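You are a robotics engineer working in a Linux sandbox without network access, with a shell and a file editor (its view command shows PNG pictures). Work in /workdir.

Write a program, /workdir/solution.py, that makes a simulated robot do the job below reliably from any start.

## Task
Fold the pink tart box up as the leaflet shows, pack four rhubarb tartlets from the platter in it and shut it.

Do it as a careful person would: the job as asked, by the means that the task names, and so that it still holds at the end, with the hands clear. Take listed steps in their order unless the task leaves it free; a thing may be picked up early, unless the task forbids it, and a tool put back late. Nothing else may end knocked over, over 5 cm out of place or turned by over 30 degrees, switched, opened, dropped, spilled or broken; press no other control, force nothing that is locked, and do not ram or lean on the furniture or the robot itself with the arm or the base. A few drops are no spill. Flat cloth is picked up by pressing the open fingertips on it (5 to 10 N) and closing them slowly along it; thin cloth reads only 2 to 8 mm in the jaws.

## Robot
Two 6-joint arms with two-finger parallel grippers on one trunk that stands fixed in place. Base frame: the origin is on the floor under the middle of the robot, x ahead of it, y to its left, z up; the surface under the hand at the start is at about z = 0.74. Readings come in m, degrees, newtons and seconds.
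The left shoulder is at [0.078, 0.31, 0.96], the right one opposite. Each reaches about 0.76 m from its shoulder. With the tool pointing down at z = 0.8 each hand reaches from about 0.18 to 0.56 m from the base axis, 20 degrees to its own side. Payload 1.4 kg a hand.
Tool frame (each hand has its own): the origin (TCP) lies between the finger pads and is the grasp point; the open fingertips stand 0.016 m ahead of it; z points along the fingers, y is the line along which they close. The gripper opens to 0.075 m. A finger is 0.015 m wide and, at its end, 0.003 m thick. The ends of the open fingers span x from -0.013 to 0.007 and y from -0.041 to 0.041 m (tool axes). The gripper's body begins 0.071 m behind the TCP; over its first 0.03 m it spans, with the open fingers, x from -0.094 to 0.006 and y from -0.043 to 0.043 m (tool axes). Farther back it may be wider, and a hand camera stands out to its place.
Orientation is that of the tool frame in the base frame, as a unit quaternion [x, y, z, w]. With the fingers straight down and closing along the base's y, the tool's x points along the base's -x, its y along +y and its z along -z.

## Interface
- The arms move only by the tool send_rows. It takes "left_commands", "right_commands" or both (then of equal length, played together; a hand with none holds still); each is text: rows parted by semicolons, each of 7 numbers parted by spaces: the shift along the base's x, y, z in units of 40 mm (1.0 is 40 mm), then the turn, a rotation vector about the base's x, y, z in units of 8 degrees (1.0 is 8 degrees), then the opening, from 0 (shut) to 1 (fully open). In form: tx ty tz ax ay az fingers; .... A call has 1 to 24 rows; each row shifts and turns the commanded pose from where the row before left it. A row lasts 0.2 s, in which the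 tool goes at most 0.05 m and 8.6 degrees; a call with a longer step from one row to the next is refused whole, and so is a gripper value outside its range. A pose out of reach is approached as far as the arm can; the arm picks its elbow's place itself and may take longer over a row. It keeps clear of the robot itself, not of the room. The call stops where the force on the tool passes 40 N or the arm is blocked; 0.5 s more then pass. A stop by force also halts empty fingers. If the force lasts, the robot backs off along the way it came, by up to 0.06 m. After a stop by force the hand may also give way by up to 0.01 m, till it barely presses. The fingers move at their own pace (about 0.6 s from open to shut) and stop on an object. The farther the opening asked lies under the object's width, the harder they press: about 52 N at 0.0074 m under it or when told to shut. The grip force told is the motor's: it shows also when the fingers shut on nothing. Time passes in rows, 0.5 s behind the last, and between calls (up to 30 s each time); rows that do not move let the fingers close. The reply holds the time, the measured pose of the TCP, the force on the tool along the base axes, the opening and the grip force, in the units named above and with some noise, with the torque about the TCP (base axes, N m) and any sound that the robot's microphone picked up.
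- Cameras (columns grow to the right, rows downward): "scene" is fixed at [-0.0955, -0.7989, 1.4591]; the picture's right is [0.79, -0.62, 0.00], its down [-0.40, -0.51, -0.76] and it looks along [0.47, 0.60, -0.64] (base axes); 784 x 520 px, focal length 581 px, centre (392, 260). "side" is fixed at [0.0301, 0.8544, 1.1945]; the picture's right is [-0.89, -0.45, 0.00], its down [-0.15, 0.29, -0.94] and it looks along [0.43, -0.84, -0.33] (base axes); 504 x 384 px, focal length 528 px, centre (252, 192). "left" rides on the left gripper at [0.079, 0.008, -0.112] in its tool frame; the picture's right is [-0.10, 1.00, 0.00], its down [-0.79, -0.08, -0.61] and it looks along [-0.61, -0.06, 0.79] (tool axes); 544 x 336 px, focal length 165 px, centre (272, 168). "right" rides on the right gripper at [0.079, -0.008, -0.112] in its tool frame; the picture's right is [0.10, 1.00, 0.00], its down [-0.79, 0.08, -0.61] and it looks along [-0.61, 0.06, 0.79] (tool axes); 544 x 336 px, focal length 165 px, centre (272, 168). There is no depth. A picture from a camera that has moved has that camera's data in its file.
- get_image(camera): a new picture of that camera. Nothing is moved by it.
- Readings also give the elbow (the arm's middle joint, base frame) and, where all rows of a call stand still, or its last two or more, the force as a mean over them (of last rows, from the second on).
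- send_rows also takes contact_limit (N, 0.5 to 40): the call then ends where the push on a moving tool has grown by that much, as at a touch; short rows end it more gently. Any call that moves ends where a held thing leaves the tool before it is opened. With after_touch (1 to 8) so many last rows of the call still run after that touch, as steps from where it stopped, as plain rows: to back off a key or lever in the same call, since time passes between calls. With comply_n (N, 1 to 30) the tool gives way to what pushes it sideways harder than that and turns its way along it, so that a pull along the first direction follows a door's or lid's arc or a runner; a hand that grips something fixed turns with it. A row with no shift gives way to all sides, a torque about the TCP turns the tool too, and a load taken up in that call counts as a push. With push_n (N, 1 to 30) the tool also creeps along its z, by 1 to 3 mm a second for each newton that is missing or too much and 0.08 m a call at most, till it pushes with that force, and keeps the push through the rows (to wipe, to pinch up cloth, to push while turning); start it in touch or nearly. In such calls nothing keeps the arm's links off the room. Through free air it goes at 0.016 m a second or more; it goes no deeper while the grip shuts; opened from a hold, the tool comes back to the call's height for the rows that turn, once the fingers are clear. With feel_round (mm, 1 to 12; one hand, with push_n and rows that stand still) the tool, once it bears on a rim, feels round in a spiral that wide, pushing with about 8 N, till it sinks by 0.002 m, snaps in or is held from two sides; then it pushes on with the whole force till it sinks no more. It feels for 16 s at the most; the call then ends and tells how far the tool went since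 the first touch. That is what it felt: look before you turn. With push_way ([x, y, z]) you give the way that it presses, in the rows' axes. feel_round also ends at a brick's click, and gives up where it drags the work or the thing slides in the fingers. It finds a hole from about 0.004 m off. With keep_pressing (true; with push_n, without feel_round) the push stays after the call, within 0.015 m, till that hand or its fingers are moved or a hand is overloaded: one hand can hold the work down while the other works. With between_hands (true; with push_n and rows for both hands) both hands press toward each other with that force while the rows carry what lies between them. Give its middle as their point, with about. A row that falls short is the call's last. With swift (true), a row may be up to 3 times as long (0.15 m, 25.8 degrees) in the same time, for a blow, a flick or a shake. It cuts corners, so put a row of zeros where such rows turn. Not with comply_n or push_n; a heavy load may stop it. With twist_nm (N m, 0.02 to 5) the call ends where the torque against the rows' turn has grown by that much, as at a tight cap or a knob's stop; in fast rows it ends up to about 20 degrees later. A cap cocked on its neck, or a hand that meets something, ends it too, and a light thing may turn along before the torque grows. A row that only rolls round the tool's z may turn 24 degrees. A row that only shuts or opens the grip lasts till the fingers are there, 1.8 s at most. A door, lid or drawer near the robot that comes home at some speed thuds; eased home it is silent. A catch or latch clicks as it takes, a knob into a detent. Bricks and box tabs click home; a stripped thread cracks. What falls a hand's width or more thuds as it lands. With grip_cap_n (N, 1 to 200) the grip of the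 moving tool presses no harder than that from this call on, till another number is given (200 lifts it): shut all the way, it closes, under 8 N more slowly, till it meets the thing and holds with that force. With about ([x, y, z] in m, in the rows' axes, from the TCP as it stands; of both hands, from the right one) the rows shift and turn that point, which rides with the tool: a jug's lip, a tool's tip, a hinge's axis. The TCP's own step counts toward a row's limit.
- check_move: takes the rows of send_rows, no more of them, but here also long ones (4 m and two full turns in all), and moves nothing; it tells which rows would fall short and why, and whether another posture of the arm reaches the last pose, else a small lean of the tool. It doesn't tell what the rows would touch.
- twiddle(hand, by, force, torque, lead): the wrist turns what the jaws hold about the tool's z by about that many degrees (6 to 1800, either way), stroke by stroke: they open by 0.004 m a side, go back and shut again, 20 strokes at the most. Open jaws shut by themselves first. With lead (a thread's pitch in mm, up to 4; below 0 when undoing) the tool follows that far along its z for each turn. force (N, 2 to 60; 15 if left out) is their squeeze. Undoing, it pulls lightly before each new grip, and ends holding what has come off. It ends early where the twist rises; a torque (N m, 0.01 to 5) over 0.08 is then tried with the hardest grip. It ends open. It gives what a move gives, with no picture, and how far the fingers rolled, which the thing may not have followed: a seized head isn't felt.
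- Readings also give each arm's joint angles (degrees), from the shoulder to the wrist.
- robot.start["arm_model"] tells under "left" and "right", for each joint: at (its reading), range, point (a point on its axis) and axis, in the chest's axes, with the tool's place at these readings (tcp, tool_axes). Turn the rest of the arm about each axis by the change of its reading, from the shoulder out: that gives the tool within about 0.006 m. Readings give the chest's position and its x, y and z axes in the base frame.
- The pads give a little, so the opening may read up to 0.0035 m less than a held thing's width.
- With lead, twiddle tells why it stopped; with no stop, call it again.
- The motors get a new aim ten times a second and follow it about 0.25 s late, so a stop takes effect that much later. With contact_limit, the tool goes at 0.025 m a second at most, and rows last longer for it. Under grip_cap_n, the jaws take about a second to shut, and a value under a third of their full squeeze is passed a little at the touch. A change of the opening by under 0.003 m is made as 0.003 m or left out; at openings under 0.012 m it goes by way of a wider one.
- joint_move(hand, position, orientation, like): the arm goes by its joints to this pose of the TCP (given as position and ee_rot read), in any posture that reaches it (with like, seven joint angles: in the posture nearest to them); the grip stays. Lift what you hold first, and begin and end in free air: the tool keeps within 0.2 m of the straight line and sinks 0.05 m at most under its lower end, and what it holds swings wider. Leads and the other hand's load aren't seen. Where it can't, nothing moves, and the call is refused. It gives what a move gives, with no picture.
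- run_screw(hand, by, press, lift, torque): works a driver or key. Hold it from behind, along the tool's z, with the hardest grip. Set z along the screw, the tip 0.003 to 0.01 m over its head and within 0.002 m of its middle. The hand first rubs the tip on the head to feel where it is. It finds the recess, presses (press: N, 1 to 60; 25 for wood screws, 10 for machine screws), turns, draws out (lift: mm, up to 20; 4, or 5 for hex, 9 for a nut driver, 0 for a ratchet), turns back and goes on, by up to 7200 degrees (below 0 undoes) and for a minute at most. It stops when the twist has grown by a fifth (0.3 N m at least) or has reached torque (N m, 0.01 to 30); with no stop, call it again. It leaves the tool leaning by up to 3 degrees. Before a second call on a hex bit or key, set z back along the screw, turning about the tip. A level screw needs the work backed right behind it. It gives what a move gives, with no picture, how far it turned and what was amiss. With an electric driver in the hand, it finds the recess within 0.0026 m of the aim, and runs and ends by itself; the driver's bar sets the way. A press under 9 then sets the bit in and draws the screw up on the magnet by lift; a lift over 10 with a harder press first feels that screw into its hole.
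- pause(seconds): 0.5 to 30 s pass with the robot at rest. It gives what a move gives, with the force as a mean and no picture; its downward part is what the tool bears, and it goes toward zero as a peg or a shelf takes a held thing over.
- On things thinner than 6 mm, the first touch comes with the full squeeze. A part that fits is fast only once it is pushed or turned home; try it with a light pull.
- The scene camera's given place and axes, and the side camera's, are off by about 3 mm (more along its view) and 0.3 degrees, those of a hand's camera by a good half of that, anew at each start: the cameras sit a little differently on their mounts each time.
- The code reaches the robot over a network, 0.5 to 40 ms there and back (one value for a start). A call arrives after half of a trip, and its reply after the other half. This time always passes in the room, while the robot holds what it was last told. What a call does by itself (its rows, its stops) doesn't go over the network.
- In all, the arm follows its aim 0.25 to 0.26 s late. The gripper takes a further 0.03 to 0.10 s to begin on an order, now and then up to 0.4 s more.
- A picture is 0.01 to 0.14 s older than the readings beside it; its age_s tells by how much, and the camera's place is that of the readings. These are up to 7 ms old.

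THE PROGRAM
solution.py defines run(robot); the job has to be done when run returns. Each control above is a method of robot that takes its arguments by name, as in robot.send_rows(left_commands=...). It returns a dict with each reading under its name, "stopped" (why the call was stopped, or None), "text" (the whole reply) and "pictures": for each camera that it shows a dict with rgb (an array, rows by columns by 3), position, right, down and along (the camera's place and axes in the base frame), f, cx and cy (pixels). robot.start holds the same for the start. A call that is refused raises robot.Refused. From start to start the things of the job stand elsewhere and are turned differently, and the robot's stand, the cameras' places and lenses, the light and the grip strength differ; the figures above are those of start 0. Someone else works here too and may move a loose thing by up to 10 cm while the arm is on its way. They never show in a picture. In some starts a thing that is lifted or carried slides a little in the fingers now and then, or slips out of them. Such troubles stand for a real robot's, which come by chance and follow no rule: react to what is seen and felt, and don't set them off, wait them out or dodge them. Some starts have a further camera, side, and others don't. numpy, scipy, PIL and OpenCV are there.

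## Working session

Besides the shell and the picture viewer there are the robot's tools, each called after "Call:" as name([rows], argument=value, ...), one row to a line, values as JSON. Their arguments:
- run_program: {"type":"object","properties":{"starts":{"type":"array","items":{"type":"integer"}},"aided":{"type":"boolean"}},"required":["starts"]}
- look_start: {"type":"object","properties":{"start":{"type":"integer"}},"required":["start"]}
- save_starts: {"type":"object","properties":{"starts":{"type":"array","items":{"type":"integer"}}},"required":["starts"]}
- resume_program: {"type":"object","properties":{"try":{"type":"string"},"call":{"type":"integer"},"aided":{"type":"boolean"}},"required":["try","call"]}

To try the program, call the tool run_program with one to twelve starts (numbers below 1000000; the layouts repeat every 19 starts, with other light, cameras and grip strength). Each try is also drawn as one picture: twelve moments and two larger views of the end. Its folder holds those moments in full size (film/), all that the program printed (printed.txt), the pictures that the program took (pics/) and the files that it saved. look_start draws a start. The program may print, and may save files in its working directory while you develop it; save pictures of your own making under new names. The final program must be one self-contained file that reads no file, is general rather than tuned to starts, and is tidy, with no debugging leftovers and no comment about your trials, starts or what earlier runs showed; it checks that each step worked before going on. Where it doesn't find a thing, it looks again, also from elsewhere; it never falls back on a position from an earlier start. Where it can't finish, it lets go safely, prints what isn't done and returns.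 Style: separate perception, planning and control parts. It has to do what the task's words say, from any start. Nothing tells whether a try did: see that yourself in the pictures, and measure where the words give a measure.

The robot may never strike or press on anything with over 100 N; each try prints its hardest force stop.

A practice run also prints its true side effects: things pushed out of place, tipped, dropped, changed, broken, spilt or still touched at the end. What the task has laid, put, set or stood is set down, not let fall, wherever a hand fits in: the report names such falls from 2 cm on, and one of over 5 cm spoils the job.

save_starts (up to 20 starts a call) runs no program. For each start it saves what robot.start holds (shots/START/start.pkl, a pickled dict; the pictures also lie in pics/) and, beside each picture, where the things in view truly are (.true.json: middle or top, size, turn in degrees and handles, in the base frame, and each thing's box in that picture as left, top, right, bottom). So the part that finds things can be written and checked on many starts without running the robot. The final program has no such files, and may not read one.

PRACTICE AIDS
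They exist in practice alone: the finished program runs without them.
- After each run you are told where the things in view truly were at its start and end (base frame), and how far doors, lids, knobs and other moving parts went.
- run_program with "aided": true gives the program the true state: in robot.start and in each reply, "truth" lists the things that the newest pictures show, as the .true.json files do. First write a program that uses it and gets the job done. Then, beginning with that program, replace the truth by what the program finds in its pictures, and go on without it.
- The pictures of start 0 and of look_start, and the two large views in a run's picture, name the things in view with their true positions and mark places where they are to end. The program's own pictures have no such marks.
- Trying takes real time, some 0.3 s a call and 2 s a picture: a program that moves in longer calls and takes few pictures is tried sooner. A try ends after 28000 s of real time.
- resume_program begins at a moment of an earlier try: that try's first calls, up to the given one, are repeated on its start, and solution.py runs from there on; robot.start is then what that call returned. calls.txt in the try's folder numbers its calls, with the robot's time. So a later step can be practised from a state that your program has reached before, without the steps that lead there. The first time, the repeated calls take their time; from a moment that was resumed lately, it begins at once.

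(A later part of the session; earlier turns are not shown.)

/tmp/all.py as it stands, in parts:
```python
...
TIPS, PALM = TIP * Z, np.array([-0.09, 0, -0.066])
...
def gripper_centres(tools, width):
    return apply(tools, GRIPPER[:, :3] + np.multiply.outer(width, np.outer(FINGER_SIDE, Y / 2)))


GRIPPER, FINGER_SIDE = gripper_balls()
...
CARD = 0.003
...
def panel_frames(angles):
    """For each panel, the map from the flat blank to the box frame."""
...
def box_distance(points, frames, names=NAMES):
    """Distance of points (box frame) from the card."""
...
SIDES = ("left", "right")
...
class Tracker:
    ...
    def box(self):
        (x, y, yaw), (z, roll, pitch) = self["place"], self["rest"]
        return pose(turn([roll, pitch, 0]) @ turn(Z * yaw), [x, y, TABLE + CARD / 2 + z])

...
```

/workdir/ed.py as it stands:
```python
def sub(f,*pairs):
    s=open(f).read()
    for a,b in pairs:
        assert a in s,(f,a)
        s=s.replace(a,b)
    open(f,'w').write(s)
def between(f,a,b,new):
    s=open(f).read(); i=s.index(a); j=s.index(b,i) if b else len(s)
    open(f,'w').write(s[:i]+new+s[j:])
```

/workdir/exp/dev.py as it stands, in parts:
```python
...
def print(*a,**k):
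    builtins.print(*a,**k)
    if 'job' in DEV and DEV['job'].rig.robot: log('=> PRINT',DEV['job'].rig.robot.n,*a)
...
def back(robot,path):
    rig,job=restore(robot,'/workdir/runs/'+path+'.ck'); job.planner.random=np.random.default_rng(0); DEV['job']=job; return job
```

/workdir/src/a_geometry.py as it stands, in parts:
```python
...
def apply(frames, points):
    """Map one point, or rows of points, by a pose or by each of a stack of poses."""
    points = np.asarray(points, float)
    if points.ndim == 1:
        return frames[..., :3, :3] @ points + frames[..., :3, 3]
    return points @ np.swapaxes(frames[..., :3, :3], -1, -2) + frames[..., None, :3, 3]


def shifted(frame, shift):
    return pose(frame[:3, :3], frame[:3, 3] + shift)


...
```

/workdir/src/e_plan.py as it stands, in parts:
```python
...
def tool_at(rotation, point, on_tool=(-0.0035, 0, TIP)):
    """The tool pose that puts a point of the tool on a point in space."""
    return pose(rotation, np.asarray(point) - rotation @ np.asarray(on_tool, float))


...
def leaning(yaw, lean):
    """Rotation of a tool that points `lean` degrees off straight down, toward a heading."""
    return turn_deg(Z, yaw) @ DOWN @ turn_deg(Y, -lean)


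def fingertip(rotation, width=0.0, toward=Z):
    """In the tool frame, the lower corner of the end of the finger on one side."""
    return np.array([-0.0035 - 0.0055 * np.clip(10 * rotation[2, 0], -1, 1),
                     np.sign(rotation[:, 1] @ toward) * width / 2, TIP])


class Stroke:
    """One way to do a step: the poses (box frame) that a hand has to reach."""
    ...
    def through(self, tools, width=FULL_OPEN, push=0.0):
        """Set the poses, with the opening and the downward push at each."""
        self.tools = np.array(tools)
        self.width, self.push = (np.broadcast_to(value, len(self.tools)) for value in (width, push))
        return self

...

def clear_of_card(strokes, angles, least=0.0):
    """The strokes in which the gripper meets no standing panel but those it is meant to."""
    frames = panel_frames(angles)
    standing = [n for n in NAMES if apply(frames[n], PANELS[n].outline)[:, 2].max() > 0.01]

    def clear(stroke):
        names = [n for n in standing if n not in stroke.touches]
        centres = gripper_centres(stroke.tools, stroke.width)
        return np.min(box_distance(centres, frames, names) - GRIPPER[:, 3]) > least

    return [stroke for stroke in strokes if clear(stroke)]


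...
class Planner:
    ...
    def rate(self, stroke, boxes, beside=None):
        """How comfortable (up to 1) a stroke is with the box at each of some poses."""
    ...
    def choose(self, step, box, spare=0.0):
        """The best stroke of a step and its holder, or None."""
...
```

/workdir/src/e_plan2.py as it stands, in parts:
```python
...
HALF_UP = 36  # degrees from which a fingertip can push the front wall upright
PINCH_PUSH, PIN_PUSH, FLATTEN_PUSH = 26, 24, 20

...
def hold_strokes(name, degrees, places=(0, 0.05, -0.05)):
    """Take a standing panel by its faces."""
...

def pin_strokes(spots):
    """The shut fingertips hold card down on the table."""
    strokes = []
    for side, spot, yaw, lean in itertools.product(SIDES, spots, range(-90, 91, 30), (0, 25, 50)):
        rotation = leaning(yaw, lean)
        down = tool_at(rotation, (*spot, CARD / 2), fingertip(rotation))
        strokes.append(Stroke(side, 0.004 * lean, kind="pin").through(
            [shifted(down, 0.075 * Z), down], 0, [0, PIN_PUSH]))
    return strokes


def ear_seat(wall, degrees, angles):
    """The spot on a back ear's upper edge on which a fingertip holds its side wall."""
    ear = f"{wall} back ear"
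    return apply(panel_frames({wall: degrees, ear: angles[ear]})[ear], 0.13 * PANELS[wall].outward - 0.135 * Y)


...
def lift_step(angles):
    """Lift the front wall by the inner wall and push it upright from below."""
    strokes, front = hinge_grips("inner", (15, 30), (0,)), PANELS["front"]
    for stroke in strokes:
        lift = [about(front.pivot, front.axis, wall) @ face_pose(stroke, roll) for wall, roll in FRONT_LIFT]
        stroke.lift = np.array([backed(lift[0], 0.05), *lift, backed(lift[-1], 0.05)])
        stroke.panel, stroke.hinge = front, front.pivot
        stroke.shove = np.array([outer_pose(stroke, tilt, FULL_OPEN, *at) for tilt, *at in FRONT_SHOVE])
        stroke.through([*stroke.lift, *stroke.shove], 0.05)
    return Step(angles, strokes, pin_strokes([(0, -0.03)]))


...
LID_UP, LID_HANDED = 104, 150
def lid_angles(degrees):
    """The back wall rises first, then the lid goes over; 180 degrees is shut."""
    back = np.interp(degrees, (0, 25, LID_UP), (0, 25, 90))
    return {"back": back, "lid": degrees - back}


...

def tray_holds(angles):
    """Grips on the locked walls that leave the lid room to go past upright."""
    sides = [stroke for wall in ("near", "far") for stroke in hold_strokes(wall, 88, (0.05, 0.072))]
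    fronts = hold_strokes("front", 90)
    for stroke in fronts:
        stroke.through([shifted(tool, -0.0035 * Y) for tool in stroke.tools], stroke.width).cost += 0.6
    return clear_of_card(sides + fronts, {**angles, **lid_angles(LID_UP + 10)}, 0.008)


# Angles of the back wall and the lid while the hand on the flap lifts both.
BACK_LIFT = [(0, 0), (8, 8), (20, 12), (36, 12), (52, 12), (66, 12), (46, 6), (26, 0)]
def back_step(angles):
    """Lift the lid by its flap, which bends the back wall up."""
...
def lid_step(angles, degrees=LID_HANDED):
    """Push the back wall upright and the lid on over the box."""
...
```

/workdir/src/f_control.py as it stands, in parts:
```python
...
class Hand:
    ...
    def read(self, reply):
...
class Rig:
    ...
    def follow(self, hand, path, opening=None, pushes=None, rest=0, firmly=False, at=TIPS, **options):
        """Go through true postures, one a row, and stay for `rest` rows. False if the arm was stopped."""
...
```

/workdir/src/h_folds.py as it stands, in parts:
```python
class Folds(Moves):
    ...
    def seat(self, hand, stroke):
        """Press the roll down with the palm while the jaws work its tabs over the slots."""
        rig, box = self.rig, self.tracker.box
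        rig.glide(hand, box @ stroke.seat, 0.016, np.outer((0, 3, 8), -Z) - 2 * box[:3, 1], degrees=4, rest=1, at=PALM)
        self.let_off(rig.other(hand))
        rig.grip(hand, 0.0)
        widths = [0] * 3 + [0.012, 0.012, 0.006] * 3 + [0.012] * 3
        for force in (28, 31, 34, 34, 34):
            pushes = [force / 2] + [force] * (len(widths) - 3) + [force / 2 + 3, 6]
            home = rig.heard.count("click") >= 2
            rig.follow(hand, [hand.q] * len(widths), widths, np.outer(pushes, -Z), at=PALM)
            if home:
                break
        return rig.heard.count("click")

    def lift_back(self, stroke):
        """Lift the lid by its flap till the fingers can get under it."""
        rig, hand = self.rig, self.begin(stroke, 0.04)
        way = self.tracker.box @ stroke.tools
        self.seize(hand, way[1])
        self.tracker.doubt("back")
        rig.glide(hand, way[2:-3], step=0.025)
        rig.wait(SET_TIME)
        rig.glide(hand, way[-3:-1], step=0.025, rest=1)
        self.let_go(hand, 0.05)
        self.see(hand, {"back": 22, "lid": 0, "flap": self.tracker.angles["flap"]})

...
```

```bash
cd /workdir; cp -r src src_094; cp solution.py solution_094.py; cat > t70.py <<'E'
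# last overlook picture before shutting (tartlets in box) for each start of a run
import sys,glob,re,cv2,numpy as np
from PIL import Image
ims=[]
for r in sorted(glob.glob(f'runs/{sys.argv[1]}_start*')):
    fs=sorted(glob.glob(r+'/pics/*.png'))
    print(r,[f.split('/')[-1][:-4] for f in fs[-11:]])
E
python3 t70.py 094 | head -4; for r in runs/09[23]_*; do echo -n "${r:5:3}_${r:14}: "; awk '/^== /{st=$3" "$4} /^[0-9]+ [a-z_]+ [lr] /{ if (match($0,/top=[0-9]+/)) {v=substr($0,RSTART+4,RLENGTH-4); if (v>55) printf "%s %s(%s)=%s; ", $1,$2,st,v}}' $r/trace.txt | sed 's/(roll_in front)//g'; echo; done
```

```text
runs/094_start200 ['544_left', '547_left', '550_right', '551_right', '553_left', '556_right', '562_left', '566_right', '586_left', '587_scene', '588_side']
runs/094_start201 ['580_right', '585_right', '586_scene', '587_side', '590_left', '593_right', '598_left', '602_right', '622_left', '623_scene', '624_side']
runs/094_start202 ['547_right', '552_right', '553_scene', '554_side', '558_left', '561_right', '567_left', '571_right', '591_left', '592_scene', '593_side']
runs/094_start203 ['568_left', '571_left', '574_right', '575_right', '578_left', '581_right', '587_left', '591_right', '610_left', '611_scene', '612_side']
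092_32: 121 clasp(raise_panel inner)=7; 268 roll_in=6; 269 roll_in=8; 277 seat=57; 278 seat=81; 279 seat=88; 490 release(raise_back grip)=85; 505 release(raise_back grip)=83; 
092_33: 235 roll_in=8; 244 seat=57; 245 seat=81; 246 seat=88; 464 travel(lift_back flap)=86; 475 release(lift_back flap)=84; 501 release(raise_back grip)=82; 
092_34: 289 roll_in=7; 291 roll_in=9; 298 seat=57; 299 seat=81; 300 seat=89; 491 release(raise_back grip)=86; 
092_35: 128 raise_pan(raise_panel inner)=8; 291 seat=57; 292 seat=83; 293 seat=89; 438 release(lift_back flap)=86; 465 release(raise_back grip)=84; 
092_39: 268 roll_in=6; 269 roll_in=9; 321 roll_in=56; 325 seat=57; 326 seat=76; 327 seat=85; 328 seat=88; 495 release(raise_back grip)=86; 
092_40: 108 bend(crease inner)=8; 133 fold_ear(fold_ear near)=6; 219 seize(lift_front inner)=7; 273 seat=57; 274 seat=83; 275 seat=88; 471 release(lift_back flap)=85; 498 release(raise_back grip)=84; 
092_41: 257 seat=57; 258 seat=82; 259 seat=88; 468 seize(hold front)=86; 481 release(lift_back flap)=84; 509 release(raise_back grip)=82; 
092_42: 146 bend(crease inner)=8; 297 roll_in=8; 305 seat=57; 306 seat=81; 307 seat=88; 468 lift_back(lift_back flap)=86; 482 release(raise_back grip)=85; 
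092_43: 122 clasp(raise_panel inner)=9; 293 roll_in=6; 294 roll_in=8; 304 seat=56; 305 seat=81; 306 seat=88; 464 release(lift_back flap)=85; 492 release(raise_back grip)=83; 
092_44: 162 clasp(crease inner)=8; 302 roll_in=8; 312 seat=57; 313 seat=81; 314 seat=87; 316 roll_in=85; 480 release(raise_back grip)=82; 
092_46: 308 roll_in=7; 316 roll_in=56; 320 seat=57; 321 seat=74; 322 seat=86; 323 seat=88; 512 release(raise_back grip)=86; 
092_47: 84 clasp(raise_panel inner)=9; 243 roll_in=6; 244 roll_in=8; 254 seat=56; 255 seat=81; 256 seat=88; 406 seize(hold front)=87; 428 release(raise_back grip)=85; 
093_47: 253 roll_in=6; 254 roll_in=9; 262 seat=56; 263 seat=81; 264 seat=89; 395 seize(hold front)=87; 420 release(raise_back grip)=85; 
093_49: 272 roll_in=6; 273 roll_in=8; 281 roll_in=56; 285 seat=57; 286 seat=84; 287 seat=88; 422 seize(hold front)=87; 444 release(raise_back grip)=84; 
093_56: 283 roll_in=6; 284 roll_in=8; 294 seat=57; 295 seat=84; 296 seat=89; 308 raise_pan(raise_panel near)=87; 484 release(raise_back grip)=85; 
093_57: 248 roll_in=7; 249 roll_in=9; 257 seat=56; 258 seat=81; 259 seat=87; 399 seize(hold front)=86; 412 release(lift_back flap)=84; 
093_58: 126 clasp(crease inner)=9; 290 roll_in=6; 291 roll_in=8; 301 seat=56; 302 seat=65; 303 seat=81; 304 seat=87; 443 release(raise_back grip)=84; 
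093_60: 250 roll_in=8; 258 seat=56; 259 seat=62; 260 seat=80; 261 seat=84; 412 release(raise_back grip)=82; 
093_63: 119 check_gri(crease inner)=6; 123 bend(crease inner)=8; 124 let_go(crease inner)=6; 214 seize(lift_front inner)=6; 268 seat=56; 269 seat=83; 270 seat=88; 479 release(raise_back grip)=85; 
093_64: 162 raise_pan(raise_panel inner)=6; 314 roll_in=6; 315 roll_in=9; 321 roll_in=56; 325 seat=57; 326 seat=72; 327 seat=84; 328 seat=88; 457 seize(hold front)=87; 479 release(raise_back grip)=85; 
093_67: 304 roll_in=8; 312 seat=57; 313 seat=63; 314 seat=81; 315 seat=86; 483 release(raise_back grip)=83; 
093_69: 296 roll_in=6; 297 roll_in=8; 305 roll_in=56; 309 seat=57; 310 seat=81; 311 seat=89; 313 roll_in=87; 481 release(raise_back grip)=84; 
093_71: 118 clasp(crease inner)=8; 256 roll_in=8; 262 roll_in=57; 266 seat=57; 267 seat=82; 268 seat=89; 436 release(raise_back grip)=86; 
093_74: 160 bend(crease inner)=6; 327 roll_in=9; 336 seat=57; 337 seat=81; 338 seat=89; 
```

```bash
cd /workdir
cat > /tmp/p.py <<'E'
from ed import *
between('src/e_plan2.py',"def tray_holds(angles):","# Angles of the back wall and the lid while",'''def tray_holds(angles):
    """Holds that leave the lid room to go past upright. A grip on the front wall would loosen its tabs."""
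    sides = [stroke for wall in ("near", "far") for stroke in hold_strokes(wall, 88, (0.05, 0.072))]
    pins = pin_strokes([(x, 0.045) for x in (0.03, -0.03)], TRAY_PUSH, range(-180, 180, 15), (0, 15, 30))
    return clear_of_card(sides + pins, {**angles, **lid_angles(LID_UP + 10)}, 0.008)


''')
between('src/e_plan2.py',"def pin_strokes(spots):","def ear_seat",'''def pin_strokes(spots, push, yaws, leans):
    """The shut fingertips hold card down on the table."""
    strokes = []
    for side, spot, yaw, lean in itertools.product(SIDES, spots, yaws, leans):
        rotation = leaning(yaw, lean)
        down = tool_at(rotation, (*spot, CARD / 2), fingertip(rotation))
        strokes.append(Stroke(side, 0.004 * lean, kind="pin").through([shifted(down, 0.075 * Z), down], 0, [0, push]))
    return strokes


''')
sub('src/e_plan2.py',("pin_strokes([(0, -0.03)]))","pin_strokes([(0, -0.03)], PIN_PUSH, range(-90, 91, 30), (0, 25, 50)))"),
("PINCH_PUSH, PIN_PUSH, FLATTEN_PUSH = 26, 24, 20","PINCH_PUSH, PIN_PUSH, FLATTEN_PUSH, TRAY_PUSH = 26, 24, 20, 16"))
E
PYTHONPATH=. python3 /tmp/p.py; cat > /tmp/q.py <<'E'
exec(open('lib.py').read())
job=back(None,'093_start60/fold_lid'); a=job.angles
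hs=tray_holds(a); hs=clear_of_card(hs,a)
for s in hs:
    if s.kind=='pin' and s.side=='left':
        R=s.tools[1][:3,:3]; print(round(apply(s.tools[1],TIPS)[0]*1e3),round(np.degrees(np.arctan2(-R[0,1],R[1,1]))),round(np.degrees(np.arccos(-R[2,2]))),round(job.planner.rate(s,job.tracker.box[None])[0],2),end=' | ')
print()
for r in sorted(glob.glob('runs/093_*')):
    job=back(None,r[5:]+'/fold_back'); a={**job.angles,'back':0,'lid':0}; out=[]
    for st in (back_step(a),lid_step({**a,'back':21},LID_UP)):
        c=job.planner.choose(st,job.tracker.box,0.1); out.append(c and (c[1].kind,c[1].side,round(c[0].cost,2)))
    print(r,out)
E
python3 /tmp/q.py; grep -h -A3 "^== .* hold pin" runs/093_*/trace.txt | head -0; grep -h "press [lr]" runs/093_start60/trace.txt | grep "w0.0" | cut -c1-80; for r in runs/093_start6*; do sed -n '/CK fold_front/,/CK fold_back/p' $r/trace.txt | grep "^== " | awk '{printf "%s %s %s; ", $3,$4,$5}' | sed 's/raise_panel[^;]*; crease[^;]*; //g'; echo; done
```

```text
runs/093_start47 [None, None]
runs/093_start49 [None, None]
runs/093_start56 [None, None]
runs/093_start57 [None, None]
runs/093_start58 [None, None]
runs/093_start60 [None, None]
runs/093_start63 [None, None]
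runs/093_start64 [None, None]
runs/093_start67 [None, None]
runs/093_start69 [None, None]
runs/093_start71 [None, None]
runs/093_start74 [('grip', 'left', 0.03), ('grip', 'left', 0.1)]
200 press r 2,-28,9 d-2,-1,-3 w0.0 F0,0,2 g41 b-1,-4,0 
200 press r 2,-28,9 d0,0,0 w0.0 F0,0,2 g41 b-1,-4,0 
201 press r 4,-29,3 d0,-1,3 w0.0 F0,-1,8 g41 b-1,-4,0 
202 press r -1,-28,0 d-6,1,-3 w0.0 F0,1,22 g41 b-1,-4,0 
move_box 439,-184,24 ; flatten near wing; flatten far wing; hold front l0.6; lift_back flap r0.4; raise_back grip r0.4; 
move_box 430,-203,17 ; hold far l0.4; fold_ear near back; raise_panel flap r0.0; flatten near wing; flatten far wing; hold front l0.7; lift_back flap r0.0; raise_back grip r0.4; 
flatten near wing; flatten far wing; hold front l0.7; lift_back flap r0.1; raise_back grip r0.1; 
raise_panel flap r0.1; flatten near wing; flatten far wing; hold front l0.7; lift_back flap r0.1; raise_back grip r0.1; 
move_box 318,-259,0 ; hold far l0.4; fold_ear near back; flatten near wing; flatten far wing; hold front l0.7; lift_back flap r0.0; raise_back grip r0.3; 
```

```bash
cd /workdir && cat > /tmp/q.py <<'E'
exec(open('lib.py').read())
job=back(None,'093_start60/fold_lid'); a=job.angles; print({k:round(v) for k,v in a.items()})
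for y in (.045,.055,.062):
  for yaw,lean in ((0,0),(90,0),(-90,0),(-90,15),(-90,30),(-90,45),(-60,15),(-60,30),(-45,15),(-45,30),(-30,30)):
    s=pin_strokes([(0,y)],16,[yaw],[lean])[0]; c=gripper_centres(s.tools,s.width); o=[]
    for deg in (104,114):
        fr=panel_frames({**a,**lid_angles(deg)})
        o.append([np.round(1e3*(box_distance(c,fr,ns)-GRIPPER[:,3]).min(-1)).astype(int).tolist() for ns in (['lid','flap','near wing','far wing'],)])
    print(y,yaw,lean,o,np.round(1e3*(box_distance(c,fr,['inner','top','near','far'])-GRIPPER[:,3]).min()),round(job.planner.rate(s,job.tracker.box[None])[0],2))
E
python3 /tmp/q.py
```

```text
{'floor': 0, 'front': 91, 'top': 87, 'inner': 93, 'back': 1, 'lid': -1, 'flap': 63, 'near': 89, 'near front ear': 90, 'near back ear': 92, 'near wing': 93, 'far': 90, 'far front ear': 90, 'far back ear': 92, 'far wing': 96}
0.045 0 0 [[[12, 30]], [[-13, 17]]] 13.0 -1.69
0.045 90 0 [[[-19, 0]], [[-8, -17]]] -9.0 -3.98
0.045 -90 0 [[[-20, 25]], [[-28, 12]]] 27.0 -2.6
0.045 -90 15 [[[12, 30]], [[-21, 20]]] 18.0 1.0
0.045 -90 30 [[[22, 47]], [[-5, 35]]] 2.0 1.0
0.045 -90 45 [[[46, 71]], [[13, 54]]] -13.0 0.94
0.045 -60 15 [[[13, 31]], [[-19, 17]]] 13.0 1.0
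0.045 -60 30 [[[15, 54]], [[-6, 40]]] -1.0 1.0
0.045 -45 15 [[[15, 35]], [[-17, 21]]] 12.0 1.0
0.045 -45 30 [[[14, 54]], [[-6, 37]]] 1.0 0.72
0.045 -30 30 [[[14, 54]], [[-6, 35]]] 4.0 -0.41
0.055 0 0 [[[22, 40]], [[-4, 27]]] 7.0 0.82
0.055 90 0 [[[-17, 10]], [[-13, -8]]] -8.0 -3.89
0.055 -90 0 [[[-10, 28]], [[-27, 21]]] 17.0 -1.99
0.055 -90 15 [[[21, 35]], [[-11, 25]]] 8.0 1.0
0.055 -90 30 [[[30, 54]], [[-3, 40]]] -6.0 1.0
0.055 -90 45 [[[55, 80]], [[21, 62]]] -11.0 0.94
0.055 -60 15 [[[21, 40]], [[-9, 25]]] 4.0 1.0
0.055 -60 30 [[[20, 59]], [[-6, 49]]] -7.0 1.0
0.055 -45 15 [[[22, 42]], [[-7, 25]]] 4.0 1.0
0.055 -45 30 [[[18, 64]], [[-6, 46]]] -7.0 0.62
0.055 -30 30 [[[19, 64]], [[-6, 42]]] -5.0 -0.51
0.062 0 0 [[[28, 47]], [[2, 33]]] 1.0 1.0
0.062 90 0 [[[-15, 17]], [[-19, -2]]] -4.0 -3.83
0.062 -90 0 [[[-3, 31]], [[-27, 23]]] 10.0 -0.56
0.062 -90 15 [[[25, 40]], [[-4, 28]]] 3.0 1.0
0.062 -90 30 [[[35, 60]], [[2, 45]]] -9.0 1.0
0.062 -90 45 [[[61, 86]], [[27, 67]]] -9.0 0.94
0.062 -60 15 [[[23, 47]], [[-2, 29]]] -1.0 1.0
0.062 -60 30 [[[25, 64]], [[-5, 53]]] -11.0 1.0
0.062 -45 15 [[[23, 48]], [[0, 29]]] -2.0 1.0
0.062 -45 30 [[[23, 71]], [[-5, 53]]] -10.0 0.56
0.062 -30 30 [[[23, 68]], [[-5, 47]]] -8.0 -0.58
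```

```bash
cd /workdir && cat > /tmp/p.py <<'E'
from ed import *
between('src/e_plan2.py',"def tray_holds(angles):","# Angles of the back wall and the lid while",'''def tray_holds(angles):
    """Holds that leave the lid room to go past upright. A grip on the front wall would loosen its tabs."""
    sides = [stroke for wall in ("near", "far") for stroke in hold_strokes(wall, 88, (0.05, 0.072))]
    pins = pin_strokes([(0.025, 0.042), (-0.025, 0.042)], TRAY_PUSH, range(-135, 1, 15), (0, 12, 22))
    for stroke in pins:
        stroke.cost += 0.5
    return clear_of_card(sides + pins, {**angles, **lid_angles(LID_UP + 10)}, 0.008, first=-1)


''')
sub('src/e_plan.py',('''def clear_of_card(strokes, angles, least=0.0):
    """The strokes in which the gripper meets no standing panel but those it is meant to."""''','''def clear_of_card(strokes, angles, least=0.0, first=0):
    """The strokes in which, from pose `first` on, the gripper meets no standing panel but those it is meant to."""'''),
("gripper_centres(stroke.tools, stroke.width)\n        return np.min","gripper_centres(stroke.tools[first:], stroke.width[first:])\n        return np.min"))
between('src/h_folds.py',"        for force in (28, 31, 34, 34, 34):","    def lift_back",'''        since_click = 0
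        for force in (28, 31, 34, 34, 34, 34):
            pushes = [force / 2] + [force] * (len(widths) - 3) + [force / 2 + 3, 6]
            since_click += rig.heard.count("click") >= 2
            rig.follow(hand, [hand.q] * len(widths), widths, np.outer(pushes, -Z), at=PALM)
            if since_click == 2:
                break
        return rig.heard.count("click")

''')
E
PYTHONPATH=. python3 /tmp/p.py; cat > /tmp/q.py <<'E'
exec(open('lib.py').read())
for r in sorted(glob.glob('runs/093_*')):
    job=back(None,r[5:]+'/fold_back'); a={**job.angles,'back':0,'lid':0}; out=[]
    for st in (back_step(a),lid_step({**a,'back':21},LID_UP)):
        c=job.planner.choose(st,job.tracker.box,0.1); out.append(c and (c[1].kind,c[1].side,round(c[0].cost,2)))
    print(r,out,len(st.holders),sum(h.kind=='pin' for h in st.holders))
E
python3 /tmp/q.py; grep -h "^[0-9]* seat" runs/093_start60/trace.txt runs/093_start67/trace.txt runs/093_start71/trace.txt | cut -c1-120; ./mk.sh e40; ./fall.sh 0 1 5 8 15 16
```

```text
runs/093_start47 [('pin', 'left', 0.38), ('pin', 'left', 0.4)] 66 66
runs/093_start49 [('pin', 'left', 0.38), ('pin', 'left', 0.1)] 50 50
runs/093_start56 [('pin', 'left', 0.38), ('pin', 'left', 0.1)] 66 66
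runs/093_start57 [('pin', 'left', 0.38), ('pin', 'left', 0.1)] 66 66
runs/093_start58 [('pin', 'left', 0.21), None] 70 70
runs/093_start60 [('pin', 'left', 0.38), ('pin', 'left', 0.3)] 66 66
runs/093_start63 [('pin', 'left', 0.38), ('pin', 'left', 0.4)] 66 66
runs/093_start64 [('pin', 'left', 0.38), ('pin', 'left', 0.1)] 70 70
runs/093_start67 [('pin', 'left', 0.38), ('pin', 'left', 0.1)] 68 68
runs/093_start69 [('pin', 'left', 0.38), ('pin', 'left', 0.3)] 68 68
runs/093_start71 [('pin', 'left', 0.38), ('pin', 'left', 0.1)] 72 72
runs/093_start74 [('grip', 'left', 0.03), ('grip', 'left', 0.1)] 70 66
255 seat l 35,76,13 d-2,-13,-2 w16.1 F3,-3,9 g1 b4,-8,-2 in=124 top=44 
258 seat l 35,80,14 d-2,-9,-1 w8.4 F1,-1,9 g49 b5,-9,-1 tilt2 top=56 bk=-2 
259 seat l 36,76,14 d0,-4,0 w11.0 F-4,3,8 g2 b4,-11,-2 in=115 top=62 
260 seat l 36,75,12 d1,-1,-2 w12.1 F-2,4,6 g0 b4,-13,-2 in=99 top=80 
261 seat l 37,74,13 d1,-1,0 w12.1 F-4,4,8 g0 b3,-13,-2 in=95 top=84 bk=-0 
309 seat l 35,76,13 d-2,-12,-2 w15.9 F1,-1,10 g2 b8,-12,-3 top=45 FB=107 
312 seat l 35,81,13 d-1,-7,-3 w8.3 F0,-1,8 g47 b10,-11,-2 tilt2 top=57 bk=-2 
313 seat l 36,78,12 d0,-3,-1 w12.2 F-4,5,6 g2 b8,-13,-3 in=112 top=63 bk=-0 
314 seat l 35,76,10 d0,-2,-2 w12.2 F-3,4,6 g1 b9,-14,-3 in=98 top=81 
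315 seat l 34,74,10 d-1,-3,0 w12.5 F-2,4,7 g0 b9,-16,-3 in=94 top=86 
263 seat l 32,81,12 d-5,-7,-3 w15.9 F0,-1,12 g2 b5,-3,-1 in=119 top=50 
266 seat l 32,83,13 d-5,-6,-2 w8.3 F0,0,12 g52 b6,-5,0 in=122 top=57 
267 seat l 32,80,12 d0,-3,-1 w12.4 F0,3,7 g0 b5,-6,-1 in=98 top=82 
268 seat l 32,77,11 d0,-3,-1 w12.2 F-2,4,9 g1 b3,-9,-2 in=91 top=89 N=89 
 1 DONE shut 1 S 0 cpu 54 sim 780 moves 6 
 1 DONE shut 1 S 1 cpu 91 sim 773 moves 7 
 1 DONE shut 1 S 5 cpu 84 sim 749 moves 7 
 1 DONE shut 1 S 8 cpu 119 sim 761 moves 9 
 1 DONE shut 1 S 15 cpu 122 sim 784 moves 9 
 1 DONE shut 1 S 16 cpu 79 sim 751 moves 4 
```

```bash
cd /workdir; ls; cat mk.sh final.sh; wc -l src/* solution.py; diff -r src src_094
```

```text
__pycache__
cal16.pkl
ed.py
exp
fake.py
fall.sh
final.sh
fits.pkl
lib.py
mk.sh
pics
pn.pk
runs
shots
show.py
solution.py
solution_094.py
src
src_081
src_085
src_087
src_090
src_091
src_092
src_093
src_094
start0
t1.py
t10.py
t11.py
t12.py
t13.py
t14.py
t15.py
t16.py
t17.py
t18.py
t2.py
t20.py
t21.py
t22.py
t23.py
t24.py
t25.py
t26.py
t27.py
t3.py
t30.py
t31.py
t32.py
t33.py
t34.py
t35.py
t36.py
t37.py
t4.py
t40.py
t41.py
t42.py
t43.py
t44.py
t45.py
t46.py
t47.py
t48.py
t49.py
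t5.py
t50.py
t51.py
t52.py
t53.py
t54.py
t55.py
t56.py
t57.py
t58.py
t59.py
t6.py
t60.py
t61.py
t62.py
t63.py
t64.py
t65.py
t66.py
t7.py
t70.py
t8.py
t9.py
t_dim.py
t_kin.py
tarts.pk
true_poses.pkl
v
vp.py
#!/bin/sh
cd /workdir; cat src/*.py exp/dev.py exp/$1.py > solution.py; python3 -m py_compile solution.py
#!/bin/sh
cd /workdir; cat src/*.py | sed -e :a -e '/^\n*$/{$d;N;ba' -e '}' > solution.py; python3 -m py_compile solution.py; wc -l solution.py
   100 src/a_geometry.py
   133 src/b_arm.py
   101 src/c_box.py
    76 src/d_vision.py
   114 src/d_vision2.py
   184 src/d_vision3.py
    70 src/d_vision4.py
    68 src/d_vision5.py
   111 src/d_vision6.py
   298 src/e_plan.py
   351 src/e_plan2.py
   245 src/f_control.py
   244 src/g_moves.py
   220 src/h_folds.py
   275 src/i_job.py
  2727 solution.py
  5317 total
diff -r src/e_plan.py src_094/e_plan.py
76,77c76,77
< def clear_of_card(strokes, angles, least=0.0, first=0):
<     """The strokes in which, from pose `first` on, the gripper meets no standing panel but those it is meant to."""
---
> def clear_of_card(strokes, angles, least=0.0):
>     """The strokes in which the gripper meets no standing panel but those it is meant to."""
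83c83
<         centres = gripper_centres(stroke.tools[first:], stroke.width[first:])
---
>         centres = gripper_centres(stroke.tools, stroke.width)
diff -r src/e_plan2.py src_094/e_plan2.py
4c4
< PINCH_PUSH, PIN_PUSH, FLATTEN_PUSH, TRAY_PUSH = 26, 24, 20, 16
---
> PINCH_PUSH, PIN_PUSH, FLATTEN_PUSH = 26, 24, 20
117c117
< def pin_strokes(spots, push, yaws, leans):
---
> def pin_strokes(spots):
120c120
<     for side, spot, yaw, lean in itertools.product(SIDES, spots, yaws, leans):
---
>     for side, spot, yaw, lean in itertools.product(SIDES, spots, range(-90, 91, 30), (0, 25, 50)):
123c123,124
<         strokes.append(Stroke(side, 0.004 * lean, kind="pin").through([shifted(down, 0.075 * Z), down], 0, [0, push]))
---
>         strokes.append(Stroke(side, 0.004 * lean, kind="pin").through(
>             [shifted(down, 0.075 * Z), down], 0, [0, PIN_PUSH]))
194c195
<     return Step(angles, strokes, pin_strokes([(0, -0.03)], PIN_PUSH, range(-90, 91, 30), (0, 25, 50)))
---
>     return Step(angles, strokes, pin_strokes([(0, -0.03)]))
231c232
<     """Holds that leave the lid room to go past upright. A grip on the front wall would loosen its tabs."""
---
>     """Grips on the locked walls that leave the lid room to go past upright."""
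233,236c234,237
<     pins = pin_strokes([(0.025, 0.042), (-0.025, 0.042)], TRAY_PUSH, range(-135, 1, 15), (0, 12, 22))
<     for stroke in pins:
<         stroke.cost += 0.5
<     return clear_of_card(sides + pins, {**angles, **lid_angles(LID_UP + 10)}, 0.008, first=-1)
---
>     fronts = hold_strokes("front", 90)
>     for stroke in fronts:
>         stroke.through([shifted(tool, -0.0035 * Y) for tool in stroke.tools], stroke.width).cost += 0.6
>     return clear_of_card(sides + fronts, {**angles, **lid_angles(LID_UP + 10)}, 0.008)
diff -r src/h_folds.py src_094/h_folds.py
147,148c147
<         since_click = 0
<         for force in (28, 31, 34, 34, 34, 34):
---
>         for force in (28, 31, 34, 34, 34):
150c149
<             since_click += rig.heard.count("click") >= 2
---
>             home = rig.heard.count("click") >= 2
152c151
<             if since_click == 2:
---
>             if home:
```

```bash
cd /workdir; ./mk.sh e40; cat exp/e40.py; wc -l solution.py
```

```text
def run(robot):
    finish(begin_job(robot))
2727 solution.py
```

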